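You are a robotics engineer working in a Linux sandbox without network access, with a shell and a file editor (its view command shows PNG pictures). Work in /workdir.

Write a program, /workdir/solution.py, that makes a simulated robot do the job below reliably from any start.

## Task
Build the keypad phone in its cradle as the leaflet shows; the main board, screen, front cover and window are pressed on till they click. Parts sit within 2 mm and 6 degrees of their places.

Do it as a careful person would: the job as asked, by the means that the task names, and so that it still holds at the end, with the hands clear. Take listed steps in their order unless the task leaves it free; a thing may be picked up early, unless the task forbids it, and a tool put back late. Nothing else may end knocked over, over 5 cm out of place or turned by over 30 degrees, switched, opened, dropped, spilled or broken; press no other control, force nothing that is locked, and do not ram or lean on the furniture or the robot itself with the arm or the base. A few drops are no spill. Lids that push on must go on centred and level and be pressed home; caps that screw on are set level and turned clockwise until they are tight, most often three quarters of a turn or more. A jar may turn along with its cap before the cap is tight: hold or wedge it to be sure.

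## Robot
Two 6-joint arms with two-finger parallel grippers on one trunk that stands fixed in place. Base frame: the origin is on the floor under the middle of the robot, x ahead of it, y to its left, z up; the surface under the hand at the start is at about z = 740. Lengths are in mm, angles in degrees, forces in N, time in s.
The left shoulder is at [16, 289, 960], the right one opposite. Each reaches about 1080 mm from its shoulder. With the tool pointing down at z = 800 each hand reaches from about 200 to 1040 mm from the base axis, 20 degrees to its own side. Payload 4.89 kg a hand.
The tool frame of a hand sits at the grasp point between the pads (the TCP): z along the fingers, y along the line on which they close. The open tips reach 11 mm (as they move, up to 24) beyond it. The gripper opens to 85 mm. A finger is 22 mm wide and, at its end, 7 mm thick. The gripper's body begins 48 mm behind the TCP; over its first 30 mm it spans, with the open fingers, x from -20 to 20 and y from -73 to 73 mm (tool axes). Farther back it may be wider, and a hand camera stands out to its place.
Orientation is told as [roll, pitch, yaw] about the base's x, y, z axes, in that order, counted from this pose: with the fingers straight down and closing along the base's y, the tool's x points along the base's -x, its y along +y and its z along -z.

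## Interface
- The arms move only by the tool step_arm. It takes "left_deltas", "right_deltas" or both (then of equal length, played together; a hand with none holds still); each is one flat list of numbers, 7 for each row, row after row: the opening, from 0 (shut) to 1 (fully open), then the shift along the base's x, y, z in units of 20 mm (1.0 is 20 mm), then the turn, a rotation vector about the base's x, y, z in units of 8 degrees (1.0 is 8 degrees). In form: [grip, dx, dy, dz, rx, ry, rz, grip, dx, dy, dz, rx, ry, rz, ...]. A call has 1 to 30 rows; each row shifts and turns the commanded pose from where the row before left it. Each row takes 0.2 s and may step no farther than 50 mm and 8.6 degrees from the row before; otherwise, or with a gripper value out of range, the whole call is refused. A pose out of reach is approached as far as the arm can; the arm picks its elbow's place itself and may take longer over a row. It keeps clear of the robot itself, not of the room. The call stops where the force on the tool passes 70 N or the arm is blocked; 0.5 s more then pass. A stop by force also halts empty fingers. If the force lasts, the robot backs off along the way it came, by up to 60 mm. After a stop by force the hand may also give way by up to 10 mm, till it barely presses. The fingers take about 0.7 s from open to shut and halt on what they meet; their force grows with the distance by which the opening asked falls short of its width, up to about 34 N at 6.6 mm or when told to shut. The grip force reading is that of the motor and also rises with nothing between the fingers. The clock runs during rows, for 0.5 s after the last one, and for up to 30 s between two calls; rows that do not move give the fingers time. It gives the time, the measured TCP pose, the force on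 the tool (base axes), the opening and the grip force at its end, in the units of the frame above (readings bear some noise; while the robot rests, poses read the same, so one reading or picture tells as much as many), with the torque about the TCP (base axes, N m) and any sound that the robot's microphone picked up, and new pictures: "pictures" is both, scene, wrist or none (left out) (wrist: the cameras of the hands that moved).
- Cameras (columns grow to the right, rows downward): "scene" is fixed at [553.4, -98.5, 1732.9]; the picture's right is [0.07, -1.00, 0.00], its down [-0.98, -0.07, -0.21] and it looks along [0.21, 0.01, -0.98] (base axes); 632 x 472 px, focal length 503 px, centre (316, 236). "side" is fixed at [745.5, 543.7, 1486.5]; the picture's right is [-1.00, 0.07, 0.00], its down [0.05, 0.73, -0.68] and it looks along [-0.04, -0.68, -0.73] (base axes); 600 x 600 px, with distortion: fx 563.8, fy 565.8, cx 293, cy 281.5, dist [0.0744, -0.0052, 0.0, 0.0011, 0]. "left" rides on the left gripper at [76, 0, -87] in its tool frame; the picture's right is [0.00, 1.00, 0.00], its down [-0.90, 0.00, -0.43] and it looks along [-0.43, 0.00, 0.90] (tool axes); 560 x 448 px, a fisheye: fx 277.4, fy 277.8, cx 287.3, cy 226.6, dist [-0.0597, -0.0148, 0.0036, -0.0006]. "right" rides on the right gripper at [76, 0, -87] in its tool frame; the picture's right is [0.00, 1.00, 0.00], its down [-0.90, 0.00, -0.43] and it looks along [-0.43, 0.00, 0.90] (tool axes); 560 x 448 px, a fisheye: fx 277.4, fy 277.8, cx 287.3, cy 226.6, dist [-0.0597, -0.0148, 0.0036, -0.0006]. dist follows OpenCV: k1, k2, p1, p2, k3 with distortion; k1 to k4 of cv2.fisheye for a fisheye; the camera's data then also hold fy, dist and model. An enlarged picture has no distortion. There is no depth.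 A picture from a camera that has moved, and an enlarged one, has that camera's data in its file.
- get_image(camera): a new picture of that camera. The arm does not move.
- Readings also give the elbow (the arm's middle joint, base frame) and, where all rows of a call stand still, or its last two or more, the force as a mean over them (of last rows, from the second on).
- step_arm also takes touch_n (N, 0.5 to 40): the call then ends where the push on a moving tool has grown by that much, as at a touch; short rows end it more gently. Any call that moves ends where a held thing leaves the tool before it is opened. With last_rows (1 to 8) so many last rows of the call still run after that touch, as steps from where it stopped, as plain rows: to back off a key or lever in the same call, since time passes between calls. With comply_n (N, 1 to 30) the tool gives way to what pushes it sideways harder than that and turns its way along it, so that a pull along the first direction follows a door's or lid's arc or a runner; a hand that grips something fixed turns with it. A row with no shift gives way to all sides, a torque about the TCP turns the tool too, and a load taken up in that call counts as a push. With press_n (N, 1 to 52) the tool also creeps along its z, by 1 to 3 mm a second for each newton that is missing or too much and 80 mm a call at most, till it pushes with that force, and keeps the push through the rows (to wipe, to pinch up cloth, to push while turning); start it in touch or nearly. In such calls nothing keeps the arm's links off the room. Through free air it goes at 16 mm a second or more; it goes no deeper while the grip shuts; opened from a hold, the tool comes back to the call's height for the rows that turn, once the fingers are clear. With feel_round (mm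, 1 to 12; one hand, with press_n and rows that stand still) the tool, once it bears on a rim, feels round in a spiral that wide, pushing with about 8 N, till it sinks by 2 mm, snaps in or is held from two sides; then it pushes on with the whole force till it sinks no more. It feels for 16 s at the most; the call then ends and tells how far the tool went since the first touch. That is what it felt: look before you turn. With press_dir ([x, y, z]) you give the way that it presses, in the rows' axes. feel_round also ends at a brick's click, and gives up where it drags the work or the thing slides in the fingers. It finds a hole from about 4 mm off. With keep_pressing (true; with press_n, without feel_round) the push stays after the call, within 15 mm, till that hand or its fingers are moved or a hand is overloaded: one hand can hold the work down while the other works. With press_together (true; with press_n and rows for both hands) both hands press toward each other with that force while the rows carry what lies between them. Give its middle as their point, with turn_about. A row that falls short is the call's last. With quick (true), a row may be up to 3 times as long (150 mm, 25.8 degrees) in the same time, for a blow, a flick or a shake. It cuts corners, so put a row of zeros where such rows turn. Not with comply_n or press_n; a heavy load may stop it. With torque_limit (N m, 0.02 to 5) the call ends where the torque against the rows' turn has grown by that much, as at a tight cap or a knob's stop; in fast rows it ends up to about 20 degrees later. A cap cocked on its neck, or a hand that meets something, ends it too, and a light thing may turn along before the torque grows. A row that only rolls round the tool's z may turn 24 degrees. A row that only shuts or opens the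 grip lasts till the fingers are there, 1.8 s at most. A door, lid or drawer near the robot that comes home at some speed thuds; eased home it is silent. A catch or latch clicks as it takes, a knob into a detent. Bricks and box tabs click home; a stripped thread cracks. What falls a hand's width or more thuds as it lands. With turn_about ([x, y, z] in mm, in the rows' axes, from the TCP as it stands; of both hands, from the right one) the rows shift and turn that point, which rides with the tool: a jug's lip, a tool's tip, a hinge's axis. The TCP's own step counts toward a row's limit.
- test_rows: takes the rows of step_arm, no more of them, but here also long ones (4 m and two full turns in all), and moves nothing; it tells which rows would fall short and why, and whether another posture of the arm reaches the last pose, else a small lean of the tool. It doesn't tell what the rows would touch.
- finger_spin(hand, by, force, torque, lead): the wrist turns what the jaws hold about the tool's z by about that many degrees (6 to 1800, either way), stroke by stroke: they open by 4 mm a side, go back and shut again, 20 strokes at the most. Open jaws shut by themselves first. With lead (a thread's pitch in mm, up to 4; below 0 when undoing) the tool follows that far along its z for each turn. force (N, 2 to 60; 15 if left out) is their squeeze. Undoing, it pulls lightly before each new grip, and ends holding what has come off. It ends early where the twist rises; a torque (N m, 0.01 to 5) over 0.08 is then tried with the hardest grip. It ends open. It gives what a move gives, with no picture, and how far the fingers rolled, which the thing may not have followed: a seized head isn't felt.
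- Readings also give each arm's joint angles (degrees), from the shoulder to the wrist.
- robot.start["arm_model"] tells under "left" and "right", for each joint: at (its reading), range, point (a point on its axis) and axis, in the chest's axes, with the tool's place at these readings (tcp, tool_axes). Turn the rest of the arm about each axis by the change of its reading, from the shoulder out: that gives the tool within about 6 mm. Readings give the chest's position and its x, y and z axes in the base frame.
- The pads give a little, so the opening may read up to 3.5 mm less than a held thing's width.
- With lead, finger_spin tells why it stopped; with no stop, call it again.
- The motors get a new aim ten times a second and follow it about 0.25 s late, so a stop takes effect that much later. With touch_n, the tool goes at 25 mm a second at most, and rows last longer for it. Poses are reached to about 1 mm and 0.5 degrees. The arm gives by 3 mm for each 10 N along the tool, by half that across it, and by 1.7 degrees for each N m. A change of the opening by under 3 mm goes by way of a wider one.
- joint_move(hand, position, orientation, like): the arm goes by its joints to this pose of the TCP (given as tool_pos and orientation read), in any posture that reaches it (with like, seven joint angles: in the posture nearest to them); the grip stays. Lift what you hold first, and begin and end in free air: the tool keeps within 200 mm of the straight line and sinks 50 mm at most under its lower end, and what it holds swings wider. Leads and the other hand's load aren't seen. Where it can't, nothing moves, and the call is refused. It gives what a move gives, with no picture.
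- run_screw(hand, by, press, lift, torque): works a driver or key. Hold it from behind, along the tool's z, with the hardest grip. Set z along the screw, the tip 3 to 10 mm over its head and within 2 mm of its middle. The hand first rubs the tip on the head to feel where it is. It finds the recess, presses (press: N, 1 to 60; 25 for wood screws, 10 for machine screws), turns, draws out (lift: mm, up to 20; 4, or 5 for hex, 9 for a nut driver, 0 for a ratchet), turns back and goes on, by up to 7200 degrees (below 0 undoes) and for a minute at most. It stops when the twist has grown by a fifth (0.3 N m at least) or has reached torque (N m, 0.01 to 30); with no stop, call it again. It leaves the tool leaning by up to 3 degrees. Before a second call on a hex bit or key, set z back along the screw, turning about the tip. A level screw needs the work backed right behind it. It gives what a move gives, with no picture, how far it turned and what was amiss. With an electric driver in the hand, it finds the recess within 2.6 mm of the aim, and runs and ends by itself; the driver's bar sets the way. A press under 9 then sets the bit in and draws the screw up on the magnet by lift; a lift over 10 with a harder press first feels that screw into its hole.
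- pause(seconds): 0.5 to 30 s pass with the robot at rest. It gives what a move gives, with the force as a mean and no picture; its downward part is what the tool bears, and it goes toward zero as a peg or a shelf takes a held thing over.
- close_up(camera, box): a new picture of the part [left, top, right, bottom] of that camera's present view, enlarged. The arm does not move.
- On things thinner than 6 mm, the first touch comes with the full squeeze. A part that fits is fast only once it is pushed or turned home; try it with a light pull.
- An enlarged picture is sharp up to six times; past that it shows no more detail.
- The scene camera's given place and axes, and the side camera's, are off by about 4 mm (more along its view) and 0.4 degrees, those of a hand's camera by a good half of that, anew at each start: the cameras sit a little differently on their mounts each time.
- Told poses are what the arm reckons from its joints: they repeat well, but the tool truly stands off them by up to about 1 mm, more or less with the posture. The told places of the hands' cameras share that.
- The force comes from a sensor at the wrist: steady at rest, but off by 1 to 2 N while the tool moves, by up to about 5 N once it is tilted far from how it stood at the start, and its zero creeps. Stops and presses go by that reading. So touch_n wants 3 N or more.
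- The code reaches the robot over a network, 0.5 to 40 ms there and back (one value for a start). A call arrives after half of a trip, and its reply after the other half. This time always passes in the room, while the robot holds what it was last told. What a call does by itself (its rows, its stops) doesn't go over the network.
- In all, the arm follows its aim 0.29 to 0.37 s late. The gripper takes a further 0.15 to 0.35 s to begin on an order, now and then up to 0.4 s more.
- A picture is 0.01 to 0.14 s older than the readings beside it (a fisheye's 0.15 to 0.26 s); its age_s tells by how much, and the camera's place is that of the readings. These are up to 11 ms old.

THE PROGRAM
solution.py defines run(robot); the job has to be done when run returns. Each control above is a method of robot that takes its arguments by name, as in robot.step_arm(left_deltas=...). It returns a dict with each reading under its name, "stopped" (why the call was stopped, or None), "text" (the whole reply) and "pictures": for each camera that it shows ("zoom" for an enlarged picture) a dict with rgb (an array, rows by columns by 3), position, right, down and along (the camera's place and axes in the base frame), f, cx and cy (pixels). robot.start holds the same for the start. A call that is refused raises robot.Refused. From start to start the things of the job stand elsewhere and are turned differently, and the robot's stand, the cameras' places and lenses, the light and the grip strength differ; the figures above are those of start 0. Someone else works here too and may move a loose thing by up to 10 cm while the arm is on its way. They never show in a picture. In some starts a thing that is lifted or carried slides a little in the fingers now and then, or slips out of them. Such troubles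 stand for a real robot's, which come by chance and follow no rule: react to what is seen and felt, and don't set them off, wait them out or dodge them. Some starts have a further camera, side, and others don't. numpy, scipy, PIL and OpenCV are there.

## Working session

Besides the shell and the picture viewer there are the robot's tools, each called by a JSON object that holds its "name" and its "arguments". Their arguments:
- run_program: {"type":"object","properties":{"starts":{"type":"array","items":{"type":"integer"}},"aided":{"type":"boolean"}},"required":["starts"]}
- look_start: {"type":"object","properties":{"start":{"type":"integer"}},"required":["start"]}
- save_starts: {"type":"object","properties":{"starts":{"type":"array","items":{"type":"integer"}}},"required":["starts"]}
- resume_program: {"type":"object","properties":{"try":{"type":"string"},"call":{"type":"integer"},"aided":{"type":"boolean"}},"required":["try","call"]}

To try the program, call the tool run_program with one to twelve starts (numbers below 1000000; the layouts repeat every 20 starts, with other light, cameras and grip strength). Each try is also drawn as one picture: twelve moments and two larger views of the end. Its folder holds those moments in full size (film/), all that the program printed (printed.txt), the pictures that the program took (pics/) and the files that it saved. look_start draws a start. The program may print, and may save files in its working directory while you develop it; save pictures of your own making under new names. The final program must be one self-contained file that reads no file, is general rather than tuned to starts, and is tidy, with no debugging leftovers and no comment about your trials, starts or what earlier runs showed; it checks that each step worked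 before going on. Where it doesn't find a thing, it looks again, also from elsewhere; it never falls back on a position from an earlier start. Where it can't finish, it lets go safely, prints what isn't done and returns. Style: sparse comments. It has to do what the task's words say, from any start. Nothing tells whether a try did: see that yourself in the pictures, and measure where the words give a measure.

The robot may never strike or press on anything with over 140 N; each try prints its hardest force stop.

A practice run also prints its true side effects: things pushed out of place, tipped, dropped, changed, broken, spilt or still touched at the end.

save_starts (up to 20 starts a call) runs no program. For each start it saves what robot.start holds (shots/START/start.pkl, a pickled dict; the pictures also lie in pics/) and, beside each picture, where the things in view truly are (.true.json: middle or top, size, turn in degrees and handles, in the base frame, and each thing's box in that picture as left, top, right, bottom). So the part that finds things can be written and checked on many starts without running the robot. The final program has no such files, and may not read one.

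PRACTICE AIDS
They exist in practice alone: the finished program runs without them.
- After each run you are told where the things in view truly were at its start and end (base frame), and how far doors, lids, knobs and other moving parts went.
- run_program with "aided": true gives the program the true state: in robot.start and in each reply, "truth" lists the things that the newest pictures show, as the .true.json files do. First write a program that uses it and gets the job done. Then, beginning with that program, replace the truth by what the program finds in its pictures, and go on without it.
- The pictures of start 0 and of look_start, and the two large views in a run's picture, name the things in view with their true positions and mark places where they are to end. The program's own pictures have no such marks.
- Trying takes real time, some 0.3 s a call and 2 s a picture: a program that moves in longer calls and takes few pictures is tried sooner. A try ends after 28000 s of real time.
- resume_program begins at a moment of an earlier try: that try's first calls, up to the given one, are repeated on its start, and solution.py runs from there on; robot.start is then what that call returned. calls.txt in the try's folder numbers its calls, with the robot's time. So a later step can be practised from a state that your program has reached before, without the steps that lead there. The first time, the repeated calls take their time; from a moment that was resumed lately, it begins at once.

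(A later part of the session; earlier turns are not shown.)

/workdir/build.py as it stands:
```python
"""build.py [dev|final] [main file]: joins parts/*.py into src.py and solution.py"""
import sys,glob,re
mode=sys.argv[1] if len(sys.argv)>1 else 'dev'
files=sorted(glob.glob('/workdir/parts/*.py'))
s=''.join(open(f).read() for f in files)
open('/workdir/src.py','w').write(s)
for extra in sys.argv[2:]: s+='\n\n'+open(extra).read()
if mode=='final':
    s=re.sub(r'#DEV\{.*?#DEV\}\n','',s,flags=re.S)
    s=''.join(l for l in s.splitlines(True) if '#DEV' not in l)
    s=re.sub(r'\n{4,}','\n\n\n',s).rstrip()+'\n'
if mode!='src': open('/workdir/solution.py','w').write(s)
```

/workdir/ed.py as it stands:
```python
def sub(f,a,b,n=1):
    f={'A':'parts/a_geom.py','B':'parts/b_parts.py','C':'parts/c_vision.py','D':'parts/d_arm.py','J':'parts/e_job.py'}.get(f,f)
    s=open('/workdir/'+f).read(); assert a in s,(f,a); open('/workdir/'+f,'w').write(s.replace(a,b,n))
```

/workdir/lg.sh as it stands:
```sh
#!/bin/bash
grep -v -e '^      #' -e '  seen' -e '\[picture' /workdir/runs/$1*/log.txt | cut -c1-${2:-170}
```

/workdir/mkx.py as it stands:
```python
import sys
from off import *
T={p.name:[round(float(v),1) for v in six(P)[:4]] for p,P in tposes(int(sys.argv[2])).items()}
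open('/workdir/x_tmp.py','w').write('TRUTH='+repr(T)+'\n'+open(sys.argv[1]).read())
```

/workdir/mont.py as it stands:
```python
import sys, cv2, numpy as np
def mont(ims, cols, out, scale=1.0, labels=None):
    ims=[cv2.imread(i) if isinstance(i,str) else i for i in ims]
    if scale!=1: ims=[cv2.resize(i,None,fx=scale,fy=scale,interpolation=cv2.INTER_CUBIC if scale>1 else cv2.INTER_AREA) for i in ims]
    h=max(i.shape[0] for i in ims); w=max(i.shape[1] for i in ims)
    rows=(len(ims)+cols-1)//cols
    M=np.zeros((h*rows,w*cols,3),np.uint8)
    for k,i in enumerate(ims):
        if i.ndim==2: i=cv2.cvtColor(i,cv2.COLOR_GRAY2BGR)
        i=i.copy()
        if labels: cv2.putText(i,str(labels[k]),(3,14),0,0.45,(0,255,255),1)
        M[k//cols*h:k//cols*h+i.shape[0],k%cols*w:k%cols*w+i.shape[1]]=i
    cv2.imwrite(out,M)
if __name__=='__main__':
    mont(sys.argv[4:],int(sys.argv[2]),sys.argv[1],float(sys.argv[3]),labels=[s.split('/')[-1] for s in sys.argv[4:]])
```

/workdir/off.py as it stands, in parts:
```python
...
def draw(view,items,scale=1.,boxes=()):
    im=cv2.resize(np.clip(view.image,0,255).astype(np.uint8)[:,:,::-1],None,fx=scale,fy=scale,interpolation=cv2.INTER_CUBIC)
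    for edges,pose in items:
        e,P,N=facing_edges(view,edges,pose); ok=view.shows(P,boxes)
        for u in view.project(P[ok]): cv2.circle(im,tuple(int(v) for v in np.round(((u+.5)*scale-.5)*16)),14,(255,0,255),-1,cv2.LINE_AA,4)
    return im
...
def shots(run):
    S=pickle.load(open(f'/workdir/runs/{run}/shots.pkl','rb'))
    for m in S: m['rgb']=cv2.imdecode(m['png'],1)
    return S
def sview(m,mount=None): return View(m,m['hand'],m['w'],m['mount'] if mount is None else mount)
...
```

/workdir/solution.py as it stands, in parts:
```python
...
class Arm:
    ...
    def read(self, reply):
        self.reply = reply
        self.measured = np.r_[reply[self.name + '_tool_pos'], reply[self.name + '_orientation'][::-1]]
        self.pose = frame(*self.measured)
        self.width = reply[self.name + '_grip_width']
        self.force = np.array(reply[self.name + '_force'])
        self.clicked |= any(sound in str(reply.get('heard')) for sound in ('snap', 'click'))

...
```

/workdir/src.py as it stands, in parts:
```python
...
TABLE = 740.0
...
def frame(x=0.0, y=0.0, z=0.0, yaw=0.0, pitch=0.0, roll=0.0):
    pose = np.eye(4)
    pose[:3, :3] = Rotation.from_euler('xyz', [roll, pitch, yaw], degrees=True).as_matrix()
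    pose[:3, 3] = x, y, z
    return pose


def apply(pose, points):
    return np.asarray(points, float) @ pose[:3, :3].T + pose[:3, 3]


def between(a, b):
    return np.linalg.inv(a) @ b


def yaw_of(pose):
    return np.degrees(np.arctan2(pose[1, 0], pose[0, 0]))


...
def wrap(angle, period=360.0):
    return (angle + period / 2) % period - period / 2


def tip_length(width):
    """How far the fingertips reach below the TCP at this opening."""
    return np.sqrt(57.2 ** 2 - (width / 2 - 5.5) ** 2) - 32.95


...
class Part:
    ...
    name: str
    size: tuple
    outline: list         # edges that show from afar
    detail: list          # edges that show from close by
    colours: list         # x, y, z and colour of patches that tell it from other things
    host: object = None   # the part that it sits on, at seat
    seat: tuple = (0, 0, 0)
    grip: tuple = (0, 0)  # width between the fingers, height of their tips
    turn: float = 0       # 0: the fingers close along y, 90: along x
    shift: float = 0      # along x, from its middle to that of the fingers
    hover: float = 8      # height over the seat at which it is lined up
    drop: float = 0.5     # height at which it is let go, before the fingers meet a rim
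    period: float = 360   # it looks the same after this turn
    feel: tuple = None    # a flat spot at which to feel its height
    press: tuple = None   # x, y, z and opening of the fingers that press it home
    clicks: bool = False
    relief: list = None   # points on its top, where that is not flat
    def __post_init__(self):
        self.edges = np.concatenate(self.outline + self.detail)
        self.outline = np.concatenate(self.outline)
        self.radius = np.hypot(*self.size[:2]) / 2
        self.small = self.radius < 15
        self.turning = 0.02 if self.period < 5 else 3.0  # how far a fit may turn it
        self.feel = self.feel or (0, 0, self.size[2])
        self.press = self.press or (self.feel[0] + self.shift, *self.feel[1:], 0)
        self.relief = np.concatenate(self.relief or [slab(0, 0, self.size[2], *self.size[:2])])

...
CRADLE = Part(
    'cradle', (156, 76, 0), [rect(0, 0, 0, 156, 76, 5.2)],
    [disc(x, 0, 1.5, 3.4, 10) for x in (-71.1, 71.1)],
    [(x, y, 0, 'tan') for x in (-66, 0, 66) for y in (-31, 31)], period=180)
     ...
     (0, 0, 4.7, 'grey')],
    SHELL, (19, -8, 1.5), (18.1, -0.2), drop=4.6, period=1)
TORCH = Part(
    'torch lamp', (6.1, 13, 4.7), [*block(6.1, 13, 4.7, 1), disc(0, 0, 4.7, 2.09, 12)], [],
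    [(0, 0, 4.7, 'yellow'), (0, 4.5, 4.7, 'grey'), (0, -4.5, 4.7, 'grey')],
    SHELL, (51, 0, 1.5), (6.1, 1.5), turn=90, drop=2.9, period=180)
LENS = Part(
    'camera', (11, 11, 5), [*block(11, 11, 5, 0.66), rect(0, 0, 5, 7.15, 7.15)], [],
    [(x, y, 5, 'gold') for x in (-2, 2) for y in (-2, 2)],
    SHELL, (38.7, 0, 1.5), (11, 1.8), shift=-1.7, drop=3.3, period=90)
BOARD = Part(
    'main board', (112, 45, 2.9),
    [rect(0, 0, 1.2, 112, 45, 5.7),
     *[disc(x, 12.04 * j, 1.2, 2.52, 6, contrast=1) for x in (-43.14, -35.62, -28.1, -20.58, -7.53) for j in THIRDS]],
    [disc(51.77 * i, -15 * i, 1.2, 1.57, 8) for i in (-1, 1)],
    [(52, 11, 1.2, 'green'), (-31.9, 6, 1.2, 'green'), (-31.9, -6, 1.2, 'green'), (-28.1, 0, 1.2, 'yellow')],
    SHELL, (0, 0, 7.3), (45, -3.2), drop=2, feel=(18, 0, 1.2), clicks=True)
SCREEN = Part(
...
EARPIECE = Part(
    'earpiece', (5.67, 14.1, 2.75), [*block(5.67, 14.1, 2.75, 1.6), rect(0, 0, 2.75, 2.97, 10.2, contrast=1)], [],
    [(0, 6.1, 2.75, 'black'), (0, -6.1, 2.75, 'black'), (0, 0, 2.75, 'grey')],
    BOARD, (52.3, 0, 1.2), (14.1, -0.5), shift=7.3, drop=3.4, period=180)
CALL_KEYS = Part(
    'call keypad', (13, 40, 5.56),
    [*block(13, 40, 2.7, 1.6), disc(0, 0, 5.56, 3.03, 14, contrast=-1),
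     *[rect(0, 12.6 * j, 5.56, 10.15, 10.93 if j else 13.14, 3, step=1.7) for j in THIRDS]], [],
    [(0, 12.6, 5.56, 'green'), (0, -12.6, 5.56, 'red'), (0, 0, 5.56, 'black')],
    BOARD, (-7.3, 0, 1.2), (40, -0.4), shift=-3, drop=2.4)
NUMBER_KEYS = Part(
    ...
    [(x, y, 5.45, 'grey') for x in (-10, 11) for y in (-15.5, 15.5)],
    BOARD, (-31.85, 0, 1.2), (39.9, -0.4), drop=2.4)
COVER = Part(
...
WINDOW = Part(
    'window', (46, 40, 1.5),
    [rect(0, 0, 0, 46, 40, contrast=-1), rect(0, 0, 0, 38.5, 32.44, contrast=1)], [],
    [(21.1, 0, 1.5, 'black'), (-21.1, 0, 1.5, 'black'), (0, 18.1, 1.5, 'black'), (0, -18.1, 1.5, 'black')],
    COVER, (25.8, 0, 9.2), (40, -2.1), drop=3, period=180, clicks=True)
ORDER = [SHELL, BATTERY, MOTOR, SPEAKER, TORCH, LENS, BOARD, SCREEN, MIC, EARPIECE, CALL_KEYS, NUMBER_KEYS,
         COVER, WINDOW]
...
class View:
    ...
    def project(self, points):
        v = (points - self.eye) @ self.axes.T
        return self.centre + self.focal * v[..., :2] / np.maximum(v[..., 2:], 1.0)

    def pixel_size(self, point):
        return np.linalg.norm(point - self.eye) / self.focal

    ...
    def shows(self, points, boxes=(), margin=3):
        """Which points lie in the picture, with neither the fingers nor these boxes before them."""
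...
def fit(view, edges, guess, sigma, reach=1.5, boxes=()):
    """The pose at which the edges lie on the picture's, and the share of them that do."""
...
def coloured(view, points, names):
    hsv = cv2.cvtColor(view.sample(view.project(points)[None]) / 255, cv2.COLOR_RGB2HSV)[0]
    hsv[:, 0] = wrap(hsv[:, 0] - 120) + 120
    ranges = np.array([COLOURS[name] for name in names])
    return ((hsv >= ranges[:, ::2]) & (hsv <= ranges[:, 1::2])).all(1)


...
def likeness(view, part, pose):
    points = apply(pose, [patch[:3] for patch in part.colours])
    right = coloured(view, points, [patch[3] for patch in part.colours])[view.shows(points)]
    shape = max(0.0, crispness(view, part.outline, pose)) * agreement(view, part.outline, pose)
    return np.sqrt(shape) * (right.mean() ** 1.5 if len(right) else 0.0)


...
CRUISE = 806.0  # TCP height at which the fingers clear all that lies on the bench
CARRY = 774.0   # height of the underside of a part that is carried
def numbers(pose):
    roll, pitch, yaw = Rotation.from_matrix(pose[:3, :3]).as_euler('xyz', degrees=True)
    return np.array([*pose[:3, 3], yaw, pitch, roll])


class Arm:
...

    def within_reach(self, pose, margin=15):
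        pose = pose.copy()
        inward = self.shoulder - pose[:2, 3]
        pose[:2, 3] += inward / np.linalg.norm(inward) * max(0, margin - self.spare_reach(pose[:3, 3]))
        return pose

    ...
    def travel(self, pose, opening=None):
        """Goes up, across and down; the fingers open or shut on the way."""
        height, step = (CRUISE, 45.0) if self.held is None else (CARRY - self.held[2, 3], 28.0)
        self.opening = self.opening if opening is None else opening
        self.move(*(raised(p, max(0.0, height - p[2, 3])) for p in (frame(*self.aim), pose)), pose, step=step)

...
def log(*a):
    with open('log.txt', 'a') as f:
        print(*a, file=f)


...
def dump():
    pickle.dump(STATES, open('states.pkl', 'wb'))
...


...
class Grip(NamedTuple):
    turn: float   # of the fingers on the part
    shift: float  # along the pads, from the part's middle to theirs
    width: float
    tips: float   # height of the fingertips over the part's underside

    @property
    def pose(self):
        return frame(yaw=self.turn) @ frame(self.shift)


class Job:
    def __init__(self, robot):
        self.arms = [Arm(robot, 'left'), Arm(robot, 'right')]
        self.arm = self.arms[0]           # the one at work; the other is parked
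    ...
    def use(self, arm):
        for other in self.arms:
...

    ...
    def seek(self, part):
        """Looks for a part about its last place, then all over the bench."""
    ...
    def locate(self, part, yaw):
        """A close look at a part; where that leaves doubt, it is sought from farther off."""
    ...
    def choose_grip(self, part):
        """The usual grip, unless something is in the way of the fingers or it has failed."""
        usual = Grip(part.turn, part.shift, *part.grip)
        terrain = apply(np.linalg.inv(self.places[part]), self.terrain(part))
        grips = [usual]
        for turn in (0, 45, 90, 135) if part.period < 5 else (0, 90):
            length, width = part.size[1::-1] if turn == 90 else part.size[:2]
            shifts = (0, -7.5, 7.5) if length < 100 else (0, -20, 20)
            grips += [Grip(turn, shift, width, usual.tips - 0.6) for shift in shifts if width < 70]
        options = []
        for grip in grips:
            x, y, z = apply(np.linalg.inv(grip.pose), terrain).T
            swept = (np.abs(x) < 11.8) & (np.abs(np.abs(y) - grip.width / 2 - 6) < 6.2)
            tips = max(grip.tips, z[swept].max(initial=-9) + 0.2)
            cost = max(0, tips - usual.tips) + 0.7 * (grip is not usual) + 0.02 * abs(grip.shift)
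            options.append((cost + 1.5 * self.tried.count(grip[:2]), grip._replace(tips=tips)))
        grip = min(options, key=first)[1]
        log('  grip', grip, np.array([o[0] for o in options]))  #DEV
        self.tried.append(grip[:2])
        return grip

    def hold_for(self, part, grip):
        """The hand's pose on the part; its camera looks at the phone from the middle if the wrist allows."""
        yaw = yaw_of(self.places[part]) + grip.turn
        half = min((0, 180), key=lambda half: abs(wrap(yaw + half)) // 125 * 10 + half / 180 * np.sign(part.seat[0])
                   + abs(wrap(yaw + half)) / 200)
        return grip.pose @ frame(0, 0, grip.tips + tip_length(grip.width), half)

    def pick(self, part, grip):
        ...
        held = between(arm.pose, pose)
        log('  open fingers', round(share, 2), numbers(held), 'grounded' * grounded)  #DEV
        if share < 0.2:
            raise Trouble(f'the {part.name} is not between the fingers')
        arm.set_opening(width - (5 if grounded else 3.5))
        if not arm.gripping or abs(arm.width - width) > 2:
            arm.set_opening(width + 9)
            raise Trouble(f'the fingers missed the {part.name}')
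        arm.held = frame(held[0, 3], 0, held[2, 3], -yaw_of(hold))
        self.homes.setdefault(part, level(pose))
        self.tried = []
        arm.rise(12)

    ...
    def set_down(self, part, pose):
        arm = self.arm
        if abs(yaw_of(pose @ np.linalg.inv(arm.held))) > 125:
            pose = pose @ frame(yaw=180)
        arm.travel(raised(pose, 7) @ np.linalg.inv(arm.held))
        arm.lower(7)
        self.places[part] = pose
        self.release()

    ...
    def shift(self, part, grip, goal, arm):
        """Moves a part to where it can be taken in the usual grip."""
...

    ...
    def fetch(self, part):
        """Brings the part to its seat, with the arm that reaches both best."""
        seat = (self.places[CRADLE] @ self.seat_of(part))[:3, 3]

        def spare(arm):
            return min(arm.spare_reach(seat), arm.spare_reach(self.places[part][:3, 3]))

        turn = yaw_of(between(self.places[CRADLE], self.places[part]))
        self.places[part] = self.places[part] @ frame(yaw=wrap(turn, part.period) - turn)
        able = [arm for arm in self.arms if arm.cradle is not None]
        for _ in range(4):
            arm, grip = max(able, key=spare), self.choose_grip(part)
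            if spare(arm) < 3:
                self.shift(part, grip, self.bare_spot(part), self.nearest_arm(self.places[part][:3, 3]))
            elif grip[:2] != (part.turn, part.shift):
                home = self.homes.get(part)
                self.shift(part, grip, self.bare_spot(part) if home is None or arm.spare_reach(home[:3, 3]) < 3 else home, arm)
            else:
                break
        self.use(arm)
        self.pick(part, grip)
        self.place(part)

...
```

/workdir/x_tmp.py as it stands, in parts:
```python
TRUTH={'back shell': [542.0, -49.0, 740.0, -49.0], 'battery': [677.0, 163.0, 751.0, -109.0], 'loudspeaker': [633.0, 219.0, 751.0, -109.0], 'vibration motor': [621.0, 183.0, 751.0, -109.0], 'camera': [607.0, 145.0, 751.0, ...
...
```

```bash
cd /workdir; python3 - <<'E'
from ed import sub
sub('B',"""    turn: float = 0       # 0""","""    rim: float = None     # the thickness of its edge, where that is less than its height
    turn: float = 0       # 0""")
sub('B',"""        self.feel = self.feel or""","""        self.rim = self.rim or self.size[2]
        self.feel = self.feel or""")
sub('B',"(18.1, -0.2), drop","(18.1, -0.2), rim=2.9, drop")
sub('B',"(45, -3.2), drop","(45, -3.2), rim=1.2, drop")
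sub('B',"(40, -0.4), shift","(40, -0.4), rim=2.7, shift")
sub('B',"(39.9, -0.4), drop","(39.9, -0.4), rim=2.7, drop")
sub('D',"""    def within_reach(""","""    def strain(self, pose):
        \"\"\"Grows as the hand turns far round, or leans away from the shoulder.\"\"\"
        inward, yaw = self.shoulder - pose[:2, 3], abs(yaw_of(pose))
        return yaw // 125 * 10 + yaw / 200 - 5 * pose[:2, 2] @ inward / np.linalg.norm(inward)

    def within_reach(""")
sub('D',"""        height, step = (CRUISE, 45.0) if self.held is None else (CARRY - self.held[2, 3], 28.0)
""","""        height, step = (CRUISE, 45.0) if self.held is None else (CARRY - pose[2, :3] @ self.held[:3, 3], 28.0)
""")
sub('J',"""    tips: float   # height of the fingertips over the part's underside
""","""    tips: float   # height of the fingertips over the part's underside
    lean: float = 0  # leaning pads pinch a thin part with their corners
""")
sub('J',"""        options = []
        for grip in grips:
            x, y, z = apply(np.linalg.inv(grip.pose), terrain).T
            swept = (np.abs(x) < 11.8) & (np.abs(np.abs(y) - grip.width / 2 - 6) < 6.2)
            tips = max(grip.tips, z[swept].max(initial=-9) + 0.2)
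            cost = max(0, tips - usual.tips) + 0.7 * (grip is not usual) + 0.02 * abs(grip.shift)
            options.append((cost + 1.5 * self.tried.count(grip[:2]), grip._replace(tips=tips)))
        grip = min(options, key=first)[1]
        log('  grip', grip, np.array([o[0] for o in options]))  #DEV
        self.tried.append(grip[:2])
        return grip
""","""        grips += [grip._replace(lean=32) for grip in grips if grip.shift == 0 and grip is not usual]
        floor = -0.6 if self.places[part][2, 3] < TABLE + 7 else -9.0
        options = []
        for grip in grips:
            x, y, z = apply(np.linalg.inv(grip.pose), terrain).T
            swept = (np.abs(x) < (20 if grip.lean else 11.8)) & (np.abs(np.abs(y) - grip.width / 2 - 6) < 6.2)
            z = z - 0.6 * np.maximum(np.abs(x) - 1, 0) * bool(grip.lean)
            tips = max(grip.tips, floor, z[swept].max(initial=-9) + 0.2)
            cost = max(0, tips - usual.tips) / 3 + 2 * max(0, tips - part.rim + (1.5 if grip.lean else 2.9))
            cost += 0.7 * (grip is not usual) + 0.02 * abs(grip.shift) + 0.02 * grip.lean
            options.append((cost + 1.5 * self.tried.count(grip.kind), grip._replace(tips=tips)))
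        grip = min(options, key=first)[1]
        log('  grip', grip, np.array([o[0] for o in options]))  #DEV
        self.tried.append(grip.kind)
        return grip
""")
sub('J',"""        return frame(yaw=self.turn) @ frame(self.shift)
""","""        return frame(yaw=self.turn) @ frame(self.shift)

    @property
    def kind(self):
        return self.turn, self.shift, self.lean
""")
sub('J',"""        yaw = yaw_of(self.places[part]) + grip.turn
        half = min((0, 180), key=lambda half: abs(wrap(yaw + half)) // 125 * 10 + half / 180 * np.sign(part.seat[0])
                   + abs(wrap(yaw + half)) / 200)
        return grip.pose @ frame(0, 0, grip.tips + tip_length(grip.width), half)
""","""        options = []
        for half in (0, 180):
            for lean in (grip.lean, -grip.lean):
                hold = grip.pose @ frame(0, 0, grip.tips, half, lean) @ frame(-11 * np.sign(lean), 0, tip_length(grip.width))
                options.append((self.arm.strain(self.places[part] @ hold) + half / 180 * np.sign(part.seat[0]), hold))
        return min(options, key=first)[1]
""")
sub('J',"""        arm.held = frame(held[0, 3], 0, held[2, 3], -yaw_of(hold))
""","""        arm.held = np.linalg.inv(hold)
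        arm.held[:3, 3] = held[0, 3], 0, held[2, 3]
""")
sub('J',"""        if abs(yaw_of(pose @ np.linalg.inv(arm.held))) > 125:
            pose = pose @ frame(yaw=180)
        arm.travel(""","""        pose = min((pose, pose @ frame(yaw=180)), key=lambda pose: arm.strain(pose @ np.linalg.inv(arm.held)))
        arm.travel(""")
sub('J',"elif grip[:2] != (part.turn, part.shift):","elif grip.kind != (part.turn, part.shift, 0):")
E
cat > x_lean2.py <<'E'
def run(robot):
    job = Job(robot)
    for p in ORDER:
        job.places[p] = frame(*TRUTH[p.name])
    job.places[CRADLE] = frame(640, -40, 752, -90)
    L, R = job.arms
    L.mount, R.mount = np.array([[-0.8, -0.36, 2.36, 0, 0.11, 0.56], [-0.65, -0.79, -1.98, 0, -0.38, 0.09]])
    try:
        for part, arm, yaws in ((WINDOW, R, (-90, -20, 45)), (BOARD, L, (-70, 10)), (CALL_KEYS, R, (-40,)), (EARPIECE, L, (0,))):
            for yaw in yaws:
                job.use(arm)
                job.tried = []
                g = job.choose_grip(part)
                job.shift(part, g, frame(735, -60, 740, yaw), arm)
                job.seek(part)
                g = job.choose_grip(part)
                print(part.name, yaw, g)
                job.shift(part, g, job.homes[part], arm)
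                job.locate(part, -90)
                print('  home', numbers(between(job.homes[part], job.places[part])))
    except Trouble as t:
        print('stopped', t)
    dump()
E
python3 mkx.py x_lean2.py 22; python3 build.py dev x_tmp.py
```

```text
(no output)
```

{"name": "run_program", "arguments": {"starts": [22], "aided": true}}

```text
start 22: the program ran to its end; ended at 429 s after 208 calls; force stops 0; side effects: none; picture: runs/028_start22/film.png
truly, at the start (base frame, mm): back shell middle [542.0, -49.0, 745.0], turned -49.0 degrees; slim battery middle [677.0, 163.0, 754.0], turned -109.0 degrees; round loudspeaker middle [633.0, 219.0, 754.0], turned -109.0 degrees; vibration motor middle [621.0, 183.0, 754.0], turned -109.0 degrees; square camera middle [607.0, 145.0, 754.0], turned -109.0 degrees; torch lamp middle [586.0, 235.0, 754.0], turned -109.0 degrees; earpiece middle [573.0, 200.0, 753.0], turned -109.0 degrees; microphone middle [560.0, 162.0, 753.0], turned -109.0 degrees; number keypad middle [617.0, -205.0, 754.0], turned -88.0 degrees; call keypad middle [694.0, -281.0, 754.0], turned -88.0 degrees; main board middle [514.0, 220.0, 752.0], turned -109.0 degrees; small screen middle [692.0, -211.0, 753.0], turned -88.0 degrees; front cover middle [506.0, -259.0, 749.0], turned -150.0 degrees; screen window middle [618.0, -273.0, 752.0], turned -88.0 degrees; fascia parts board middle [608.0, -242.0, 745.0], turned -88.0 degrees; small parts board middle [594.0, 192.0, 745.0], turned -109.0 degrees
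truly, at the end (base frame, mm): back shell middle [542.0, -49.0, 745.0], turned -49.0 degrees; slim battery middle [677.0, 163.0, 754.0], turned -109.0 degrees; round loudspeaker middle [633.0, 219.0, 754.0], turned -109.0 degrees; vibration motor middle [621.0, 183.0, 754.0], turned -109.0 degrees; square camera middle [607.0, 145.0, 754.0], turned -109.0 degrees; torch lamp middle [586.0, 235.0, 754.0], turned -109.0 degrees; earpiece middle [573.0, 200.0, 753.0], turned -109.0 degrees; microphone middle [560.0, 162.0, 753.0], turned -109.0 degrees; number keypad middle [617.0, -205.0, 754.0], turned -88.0 degrees; call keypad middle [702.0, -124.0, 743.0], turned 141.0 degrees; main board middle [515.0, 221.0, 752.0], turned -110.0 degrees; small screen middle [692.0, -211.0, 753.0], turned -88.0 degrees; front cover middle [506.0, -259.0, 749.0], turned -150.0 degrees; screen window middle [618.0, -276.0, 752.0], turned 91.0 degrees; keypad phone leaflet middle [939.0, -61.0, 873.0], turned -87.0 degrees; fascia parts board middle [608.0, -242.0, 745.0], turned -88.0 degrees
window -90 Grip(turn=0, shift=0, width=40, tips=-0.6, lean=32)
  home [ 0.05 -0.1  -0.72  0.1  -0.    0.  ]
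window -20 Grip(turn=0, shift=0, width=40, tips=-0.6, lean=32)
  home [   2.14    0.26   -0.44 -179.97    0.      0.  ]
window 45 Grip(turn=0, shift=0, width=40, tips=-0.6, lean=32)
  home [  1.6    0.01  -0.94 179.79   0.    -0.  ]
main board -70 Grip(turn=0, shift=0, width=45, tips=-0.6, lean=32)
  home [  -2.09    0.46    0.58 -179.95   -0.     -0.  ]
main board 10 Grip(turn=0, shift=0, width=45, tips=-0.6, lean=32)
  home [-0.95  0.13  0.51 -0.2   0.    0.  ]
call keypad -40 Grip(turn=0, shift=-3, width=40, tips=-0.4, lean=0)
stopped the fingers met something by the call keypad
```

```bash
cd /workdir; ./lg.sh 028 | tail -14; tail -32 runs/028_start22/log.txt | cut -c1-190
```

```text
  seek main board 0.77 [738.24 -60.22 742.87  10.71   0.     0.  ]
  grip Grip(turn=0, shift=0, width=45, tips=-0.6, lean=32) [3.07 3.77 4.17 4.17 2.21]
  locate main board 0.8 [735.4  -60.28 746.25  10.01   6.22   0.85] moved [-2.8   0.47  3.38 -0.71]
  felt -0.43 pose [735.43 -60.26 745.82  10.02   6.22   0.85] 0.93
  open fingers 0.63 [-10.48  -0.18 -21.5    0.24  32.02   0.36] 
  locate main board 0.95 [ 514.85  220.99  751.52 -109.76    0.      0.  ] moved [-0.95  0.13  0.51 -0.2 ]
  grip Grip(turn=0, shift=-3, width=40, tips=-0.4, lean=0) [0.06 0.7  0.85 0.85 0.7  0.85 0.85 1.34 1.34]
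  locate call keypad 0.92 [ 694.2  -281.56  751.48  -87.97   -0.      0.  ] moved [0.56 0.18 0.48 0.03]
  felt 0.07 pose [ 694.2  -281.57  751.56  -87.97   -0.      0.  ] 0.99
  open fingers 0.89 [ -3.25   0.1  -22.24 179.64  -0.     0.  ] 
  seek call keypad 0.85 [735.18 -60.28 741.17 139.64  -0.     0.  ]
  grip Grip(turn=0, shift=-3, width=40, tips=-0.4, lean=0) [0.06 0.7  0.85 0.85 0.7  0.85 0.85 1.34 1.34]
  locate call keypad 0.95 [735.39 -60.17 740.52 139.71   0.    -0.  ] moved [-0.09 -0.22 -0.65  0.07]
  felt -5.96 pose [736.64 -61.05 734.56 140.74   0.     0.  ] 0.55
  locate call keypad 0.92 [ 694.2  -281.56  751.48  -87.97   -0.      0.  ] moved [0.56 0.18 0.48 0.03]
      #184 r t=378.9 n=5 at [ 694.4 -281.6  791.9   91.9    0.     0. ] err [ 0.2 -0.  -0.1 -0.1  0.  -0. ] F [-0.3  0.5  0.1] o=0.0 w=0.0 g=16.4   
      #185 r t=382.2 n=26 at [ 694.6 -281.4  781.1   91.9    0.     0. ] err [ 0.3  0.2 13.1 -0.1  0.  -0. ] F [-1.2  0.3  1.3] o=0.0 w=0.0 g=11.8 {'touch_n': 3.0} stopped in row 14 (right h
      #186 r t=383.6 n=4 at [ 694.8 -281.5  788.6   91.9    0.     0. ] err [ 0.5  0.1 -0.5 -0.1  0.  -0. ] F [-0.4  0.1 -0.2] o=0.0 w=0.0 g=16.1   
  felt 0.07 pose [ 694.2  -281.57  751.56  -87.97   -0.      0.  ] 0.99
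      #187 r t=385.1 n=4 at [ 693.9 -278.2  782.9   91.9    0.     0. ] err [-0.2  0.4 -0.2 -0.1  0.  -0. ] F [-0.9  0.3  0. ] o=49.0 w=49.6 g=0.0   
      #188 r t=386.9 n=6 at [ 693.6 -278.3  774.1   91.9    0.     0. ] err [-0.5  0.2  0.6 -0.1  0.  -0. ] F [-0.5  0.4 -0.2] o=49.0 w=49.6 g=0.0 {'touch_n': 3.0}  
      #189 r t=388.9 n=7 at [ 693.6 -278.3  774.    91.9    0.     0. ] err [-0.5  0.2  0.5 -0.1  0.  -0. ] F [-0.2  0.  -0.1] o=49.0 w=49.6 g=0.1   
      #190 r t=390.9 n=7 at [ 693.6 -278.3  773.9   91.9    0.     0. ] err [-0.5  0.3  0.3 -0.1  0.  -0. ] F [-0.7  0.4 -0.1] o=49.0 w=49.6 g=0.0   
      #191 r t=393.0 n=7 at [ 693.6 -278.2  773.9   91.9    0.     0. ] err [-0.5  0.4  0.4 -0.1  0.  -0. ] F [-0.6  0.1  0.4] o=49.0 w=49.6 g=0.0   
      #192 r t=395.0 n=7 at [ 693.6 -278.2  773.8   91.9    0.     0. ] err [-0.5  0.3  0.2 -0.2  0.  -0. ] F [-0.4  0.1  0.5] o=49.0 w=49.6 g=0.2   
    [picture 31 locate call keypad box [231, 231, 344, 311] f 1301.0]
  open fingers 0.89 [ -3.25   0.1  -22.24 179.64  -0.     0.  ] 
      #194 r t=396.7 n=3 at [ 693.6 -278.2  773.9   91.9    0.     0. ] err [-0.5  0.3  0.3 -0.1  0.  -0. ] F [-0.8 -0.2  0.2] o=36.5 w=40.0 g=6.6   
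      #195 r t=398.3 n=5 at [ 694.  -278.3  785.4   91.9    0.     0. ] err [-0.1  0.2 -0.2 -0.1  0.  -0. ] F [-1.2 -0.1 -0.6] o=36.5 w=40.0 g=5.8   
      #196 r t=403.1 n=21 at [737.4 -62.5 768.9 -40.    0.3   0.2] err [-0.  -0.4 -0.4 -0.   0.3  0.2] F [-0.8  0.5 -0.4] o=36.5 w=40.0 g=6.8   
      #197 r t=405.6 n=9 at [737.4 -62.2 762.8 -40.   -0.1   0. ] err [-0.  -0.1  0.6 -0.  -0.1 -0. ] F [-0.8 -0.4  1.1] o=36.5 w=40.0 g=6.7 {'touch_n': 3.0}  
      #198 r t=407.4 n=3 at [737.2 -62.2 762.5 -40.    0.    0. ] err [-0.2 -0.1  0.3 -0.  -0.  -0. ] F [-0.1  0.7  0.7] o=41.5 w=41.6 g=0.1   
      #199 r t=409.0 n=5 at [737.7 -61.9 776.2 -40.   -0.1   0. ] err [ 0.3  0.2 -0.  -0.  -0.1 -0. ] F [-0.3  0.6 -0.6] o=41.5 w=41.6 g=0.1   
      #200 r t=411.4 n=9 at [695.3 -59.8 897.7   0.    0.    0.2] err [ 0.3  0.2 -0.3 -0.  -0.   0.2] F [ 0.   0.2 -0.2] o=85.0 w=85.1 g=0.1   
    [picture 32 seek call keypad box [183, 120, 390, 312] f 661.6]
  seek call keypad 0.85 [735.18 -60.28 741.17 139.64  -0.     0.  ]
  grip Grip(turn=0, shift=-3, width=40, tips=-0.4, lean=0) [0.06 0.7  0.85 0.85 0.7  0.85 0.85 1.34 1.34]
      #202 r t=416.5 n=9 at [765.7 -86.2 806.2 -40.5   0.1   0.1] err [ 0.1 -0.   0.2 -0.1  0.1  0.1] F [-0.7  0.5  0.2] o=60.0 w=60.5 g=0.1   
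    [picture 33 locate call keypad box [226, 130, 350, 210] f 1166.8]
  locate call keypad 0.95 [735.39 -60.17 740.52 139.71   0.    -0.  ] moved [-0.09 -0.22 -0.65  0.07]
      #204 r t=419.4 n=5 at [735.3 -60.4 781.5 -40.5   0.1   0.1] err [-0.1 -0.2  0.4 -0.2  0.1  0.1] F [-0.5  0.1  0.1] o=0.0 w=0.0 g=17.8   
      #205 r t=424.2 n=26 at [735.2 -59.9 764.1 -40.5   0.1   0.1] err [-0.2  0.3  6.9 -0.2  0.1  0.1] F [-0.5  0.4  0.3] o=0.0 w=0.0 g=17.7 {'touch_n': 3.0} stopped in row 21 (right hand): 
      #206 r t=425.6 n=4 at [735.1 -60.3 771.6 -40.5   0.1   0.1] err [-0.3 -0.1 -0.5 -0.2  0.1  0.1] F [-0.3  0.3 -0.6] o=0.0 w=0.0 g=17.5   
  felt -5.96 pose [736.64 -61.05 734.56 140.74   0.     0.  ] 0.55
      #207 r t=427.0 n=4 at [739.1 -62.9 766.2 -39.5   0.1   0.2] err [ 0.1  0.   0.1 -0.3  0.1  0.2] F [-0.3  0.6  0.3] o=49.0 w=49.6 g=0.0   
      #208 r t=428.6 n=6 at [739.3 -62.6 761.1 -39.5   0.    0.1] err [ 0.3  0.3  4.6 -0.2 -0.   0.1] F [0.  0.5 0.7] o=49.0 w=49.6 g=0.1 {'touch_n': 3.0} stopped in row 5 (right hand): the 
```

```bash
cd /workdir; python3 build.py src; cat > t9.py <<'E'
from off import *
import re,glob,collections
N={p.name:p for p in ORDER}
R=collections.defaultdict(list)
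for d in sorted(glob.glob('runs/02[4-8]_*')):
    try: S=shots(d[5:])
    except Exception: continue
    pose=None
    for l in open(d+'/log.txt'):
        m=re.match(r'  felt (\S+) pose \[(.*)\]',l)
        if m: pose=frame(*map(float,m[2].split())); ex=float(m[1])
        m=re.match(r'    \[picture (\d+) (?:locate|seek) (.*) box',l)
        if m: i=int(m[1]); part=N.get(m[2])
        if l.startswith('  open fingers'):
            v=sview(S[i]); p,share=fit(v,part.edges,pose,(2,2,.002,part.turning,.01,.01))
            pts=apply(p,[c[:3] for c in part.colours]); col=coloured(v,pts,[c[3] for c in part.colours])[v.shows(pts)]
            R[part.name].append(f'{share:.2f}/{likeness(v,part,p):.2f}/{col.sum()}of{len(col)}/{ex:+.1f}')
for k,v in R.items(): print(k,*v[:9])
E
python3 t9.py
```

```text
back shell 0.96/0.89/4of4/+0.1 0.96/0.93/4of4/+0.2 0.66/0.64/4of4/+2.1 0.98/0.88/4of4/-0.1 0.94/0.83/4of4/+0.4
battery 0.91/0.64/4of5/+0.2 0.82/0.85/5of5/+0.7 0.77/0.83/5of5/+0.5 0.90/0.90/5of5/+0.1 0.24/0.19/4of5/+2.1 0.73/0.49/4of5/+1.8 0.73/0.68/5of5/+1.5 0.75/0.69/5of5/+1.4 0.95/0.96/5of5/+0.1
vibration motor 1.00/0.96/3of3/-0.8 0.92/0.93/3of3/-0.6 0.68/0.63/3of3/-1.1 0.92/0.92/3of3/-0.3 0.97/0.93/3of3/-0.5 1.00/0.96/3of3/-0.3 0.98/0.94/3of3/-1.0 1.00/0.95/3of3/-0.8 0.95/0.92/3of3/-0.7
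loudspeaker 1.00/0.95/5of5/+0.5 0.98/0.95/5of5/+0.7 1.00/0.97/5of5/+0.4 1.00/0.96/5of5/+0.4
torch lamp 0.92/0.00/0of3/+1.1 0.63/0.00/0of3/+5.2 0.75/0.00/0of3/+1.4 0.88/0.00/0of3/+1.1
camera 0.86/0.86/4of4/+2.6 0.81/0.85/4of4/+3.1 0.72/0.83/4of4/+3.3 0.73/0.79/4of4/+2.2
main board 0.92/0.59/3of4/-0.3 0.94/0.94/4of4/-0.4 0.37/0.51/4of4/-1.4 0.94/0.96/4of4/+0.0 0.96/0.95/4of4/-0.5 0.95/0.95/4of4/-0.2 0.96/0.97/4of4/-0.1 0.46/0.32/4of4/+0.1 0.61/0.32/2of3/-0.5
screen 0.83/0.86/2of2/+1.1 0.94/0.94/2of2/+0.2 0.90/0.92/2of2/+1.2 0.77/0.81/2of2/+7.8 0.92/0.89/2of2/+1.2
microphone 0.98/0.33/1of2/+2.2 1.00/0.97/2of2/+3.0 1.00/0.94/2of2/+1.1 0.98/0.94/2of2/+2.0
earpiece 0.94/0.88/3of3/+0.2 0.82/0.80/3of3/+0.2 0.92/0.87/3of3/+0.4 0.82/0.81/3of3/+0.1
call keypad 0.88/0.85/3of3/-0.5 0.79/0.78/3of3/-0.9 0.88/0.84/3of3/+0.0 0.92/0.88/3of3/+0.1 0.88/0.80/3of3/-0.2 0.89/0.81/3of3/+0.1
number keypad 0.95/0.91/4of4/-0.7 0.92/0.89/4of4/-0.7 0.93/0.91/4of4/-0.6 0.90/0.86/4of4/-0.8
front cover 0.93/0.94/2of2/-0.2 0.99/0.98/2of2/-0.1 0.82/0.90/2of2/-0.4 0.96/0.93/4of4/+0.5
window 1.00/0.97/4of4/+0.8 0.92/0.87/4of4/+0.8 1.00/0.97/4of4/+0.9 1.00/0.93/4of4/+0.5 0.96/0.91/4of4/+0.4 1.00/0.94/4of4/+0.4 0.94/0.90/4of4/+0.7 0.53/0.40/4of4/+1.9 0.99/0.94/4of4/+1.0
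```

```bash
cd /workdir; cat > t10.py <<'E'
from off import *
import re,glob,collections
N={p.name:p for p in ORDER}
ims=[];labs=[]
for d in sorted(glob.glob('runs/02[4-5]_*')):
    try: S=shots(d[5:])
    except Exception: continue
    for l in open(d+'/log.txt'):
        m=re.match(r'  felt (\S+) pose \[(.*)\]',l)
        if m: pose=frame(*map(float,m[2].split())); ex=float(m[1])
        m=re.match(r'    \[picture (\d+) (?:locate|seek) (.*) box',l)
        if m: i=int(m[1]); part=N.get(m[2])
        if l.startswith('  open fingers') and part in (TORCH,LENS) and len(ims)<12:
            for j in (i-1,i):
                v=sview(S[j]); p,share=fit(v,part.edges,pose,(2,2,.002,part.turning,.01,.01))
                im=draw(v,[(part.edges,p)],2); c=(v.project(p[:3,3])*2).astype(int); r=int(2*13/v.pixel_size(p[:3,3]))
                im=np.pad(im,((300,300),(300,300),(0,0)))[c[1]+300-r:c[1]+300+r,c[0]+300-r:c[0]+300+r]
                ims.append(cv2.resize(im,(360,360))); labs.append(f'{d[5:]} {j} {ex}')
mont(ims,4,'v/a.png',1,labs)
E
python3 t10.py
```

```text
(no output)
```

View /workdir/v/a.png

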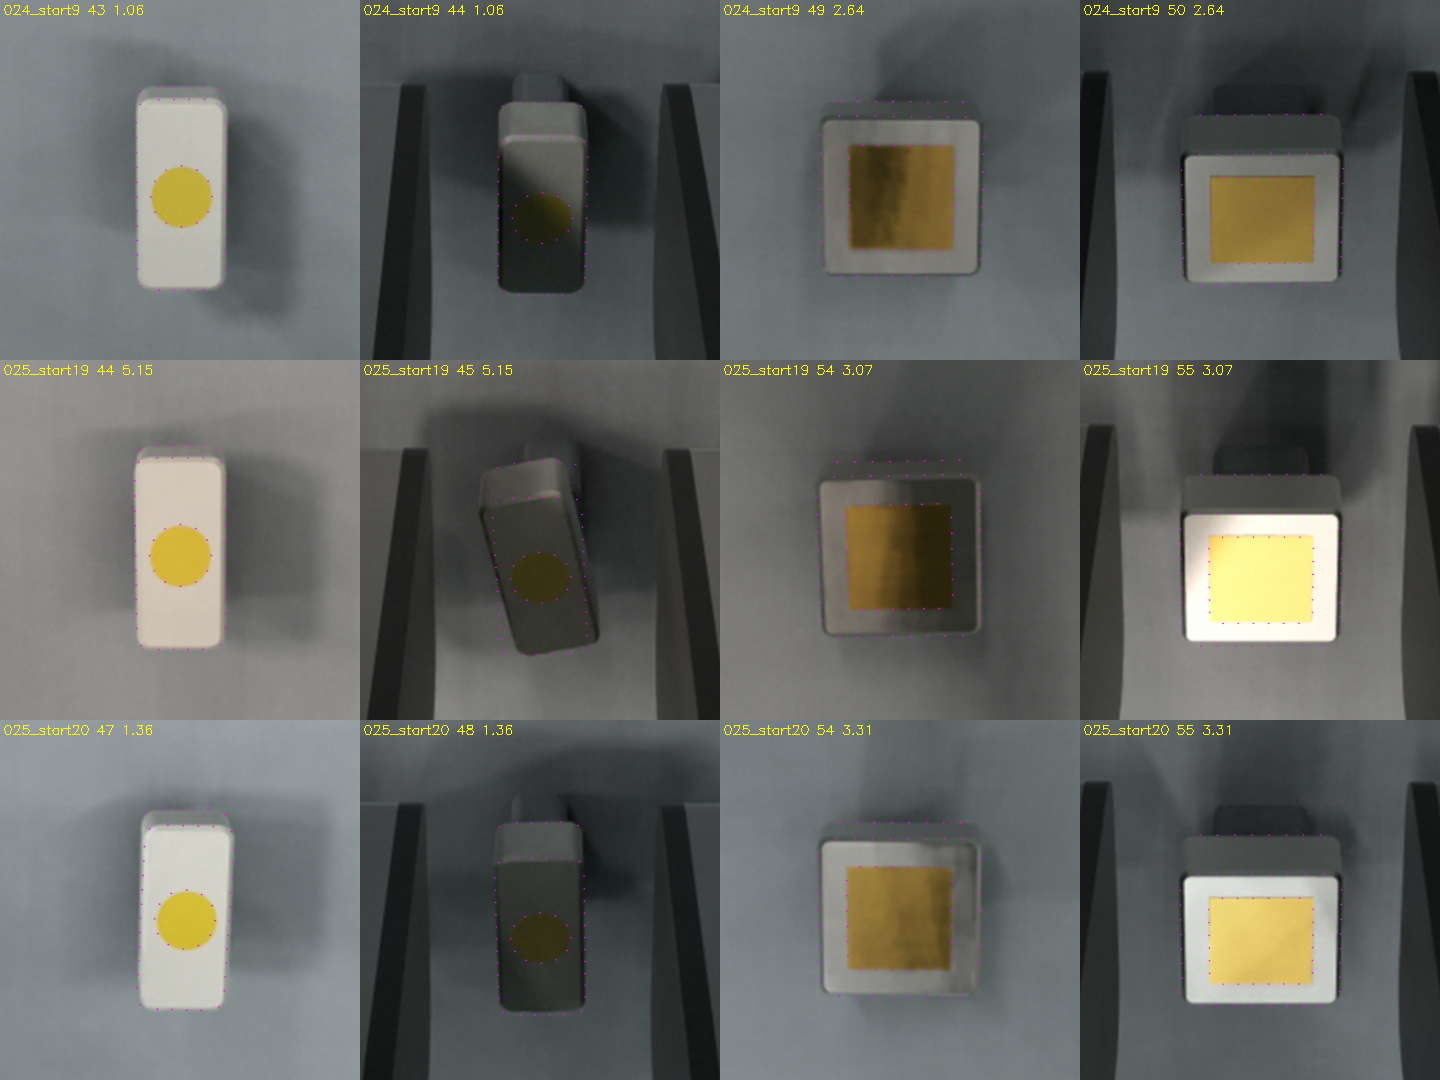

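```bash
cd /workdir; python3 build.py dev; python3 -c "import ast;ast.parse(open('solution.py').read())"
```

```text
(no output)
```

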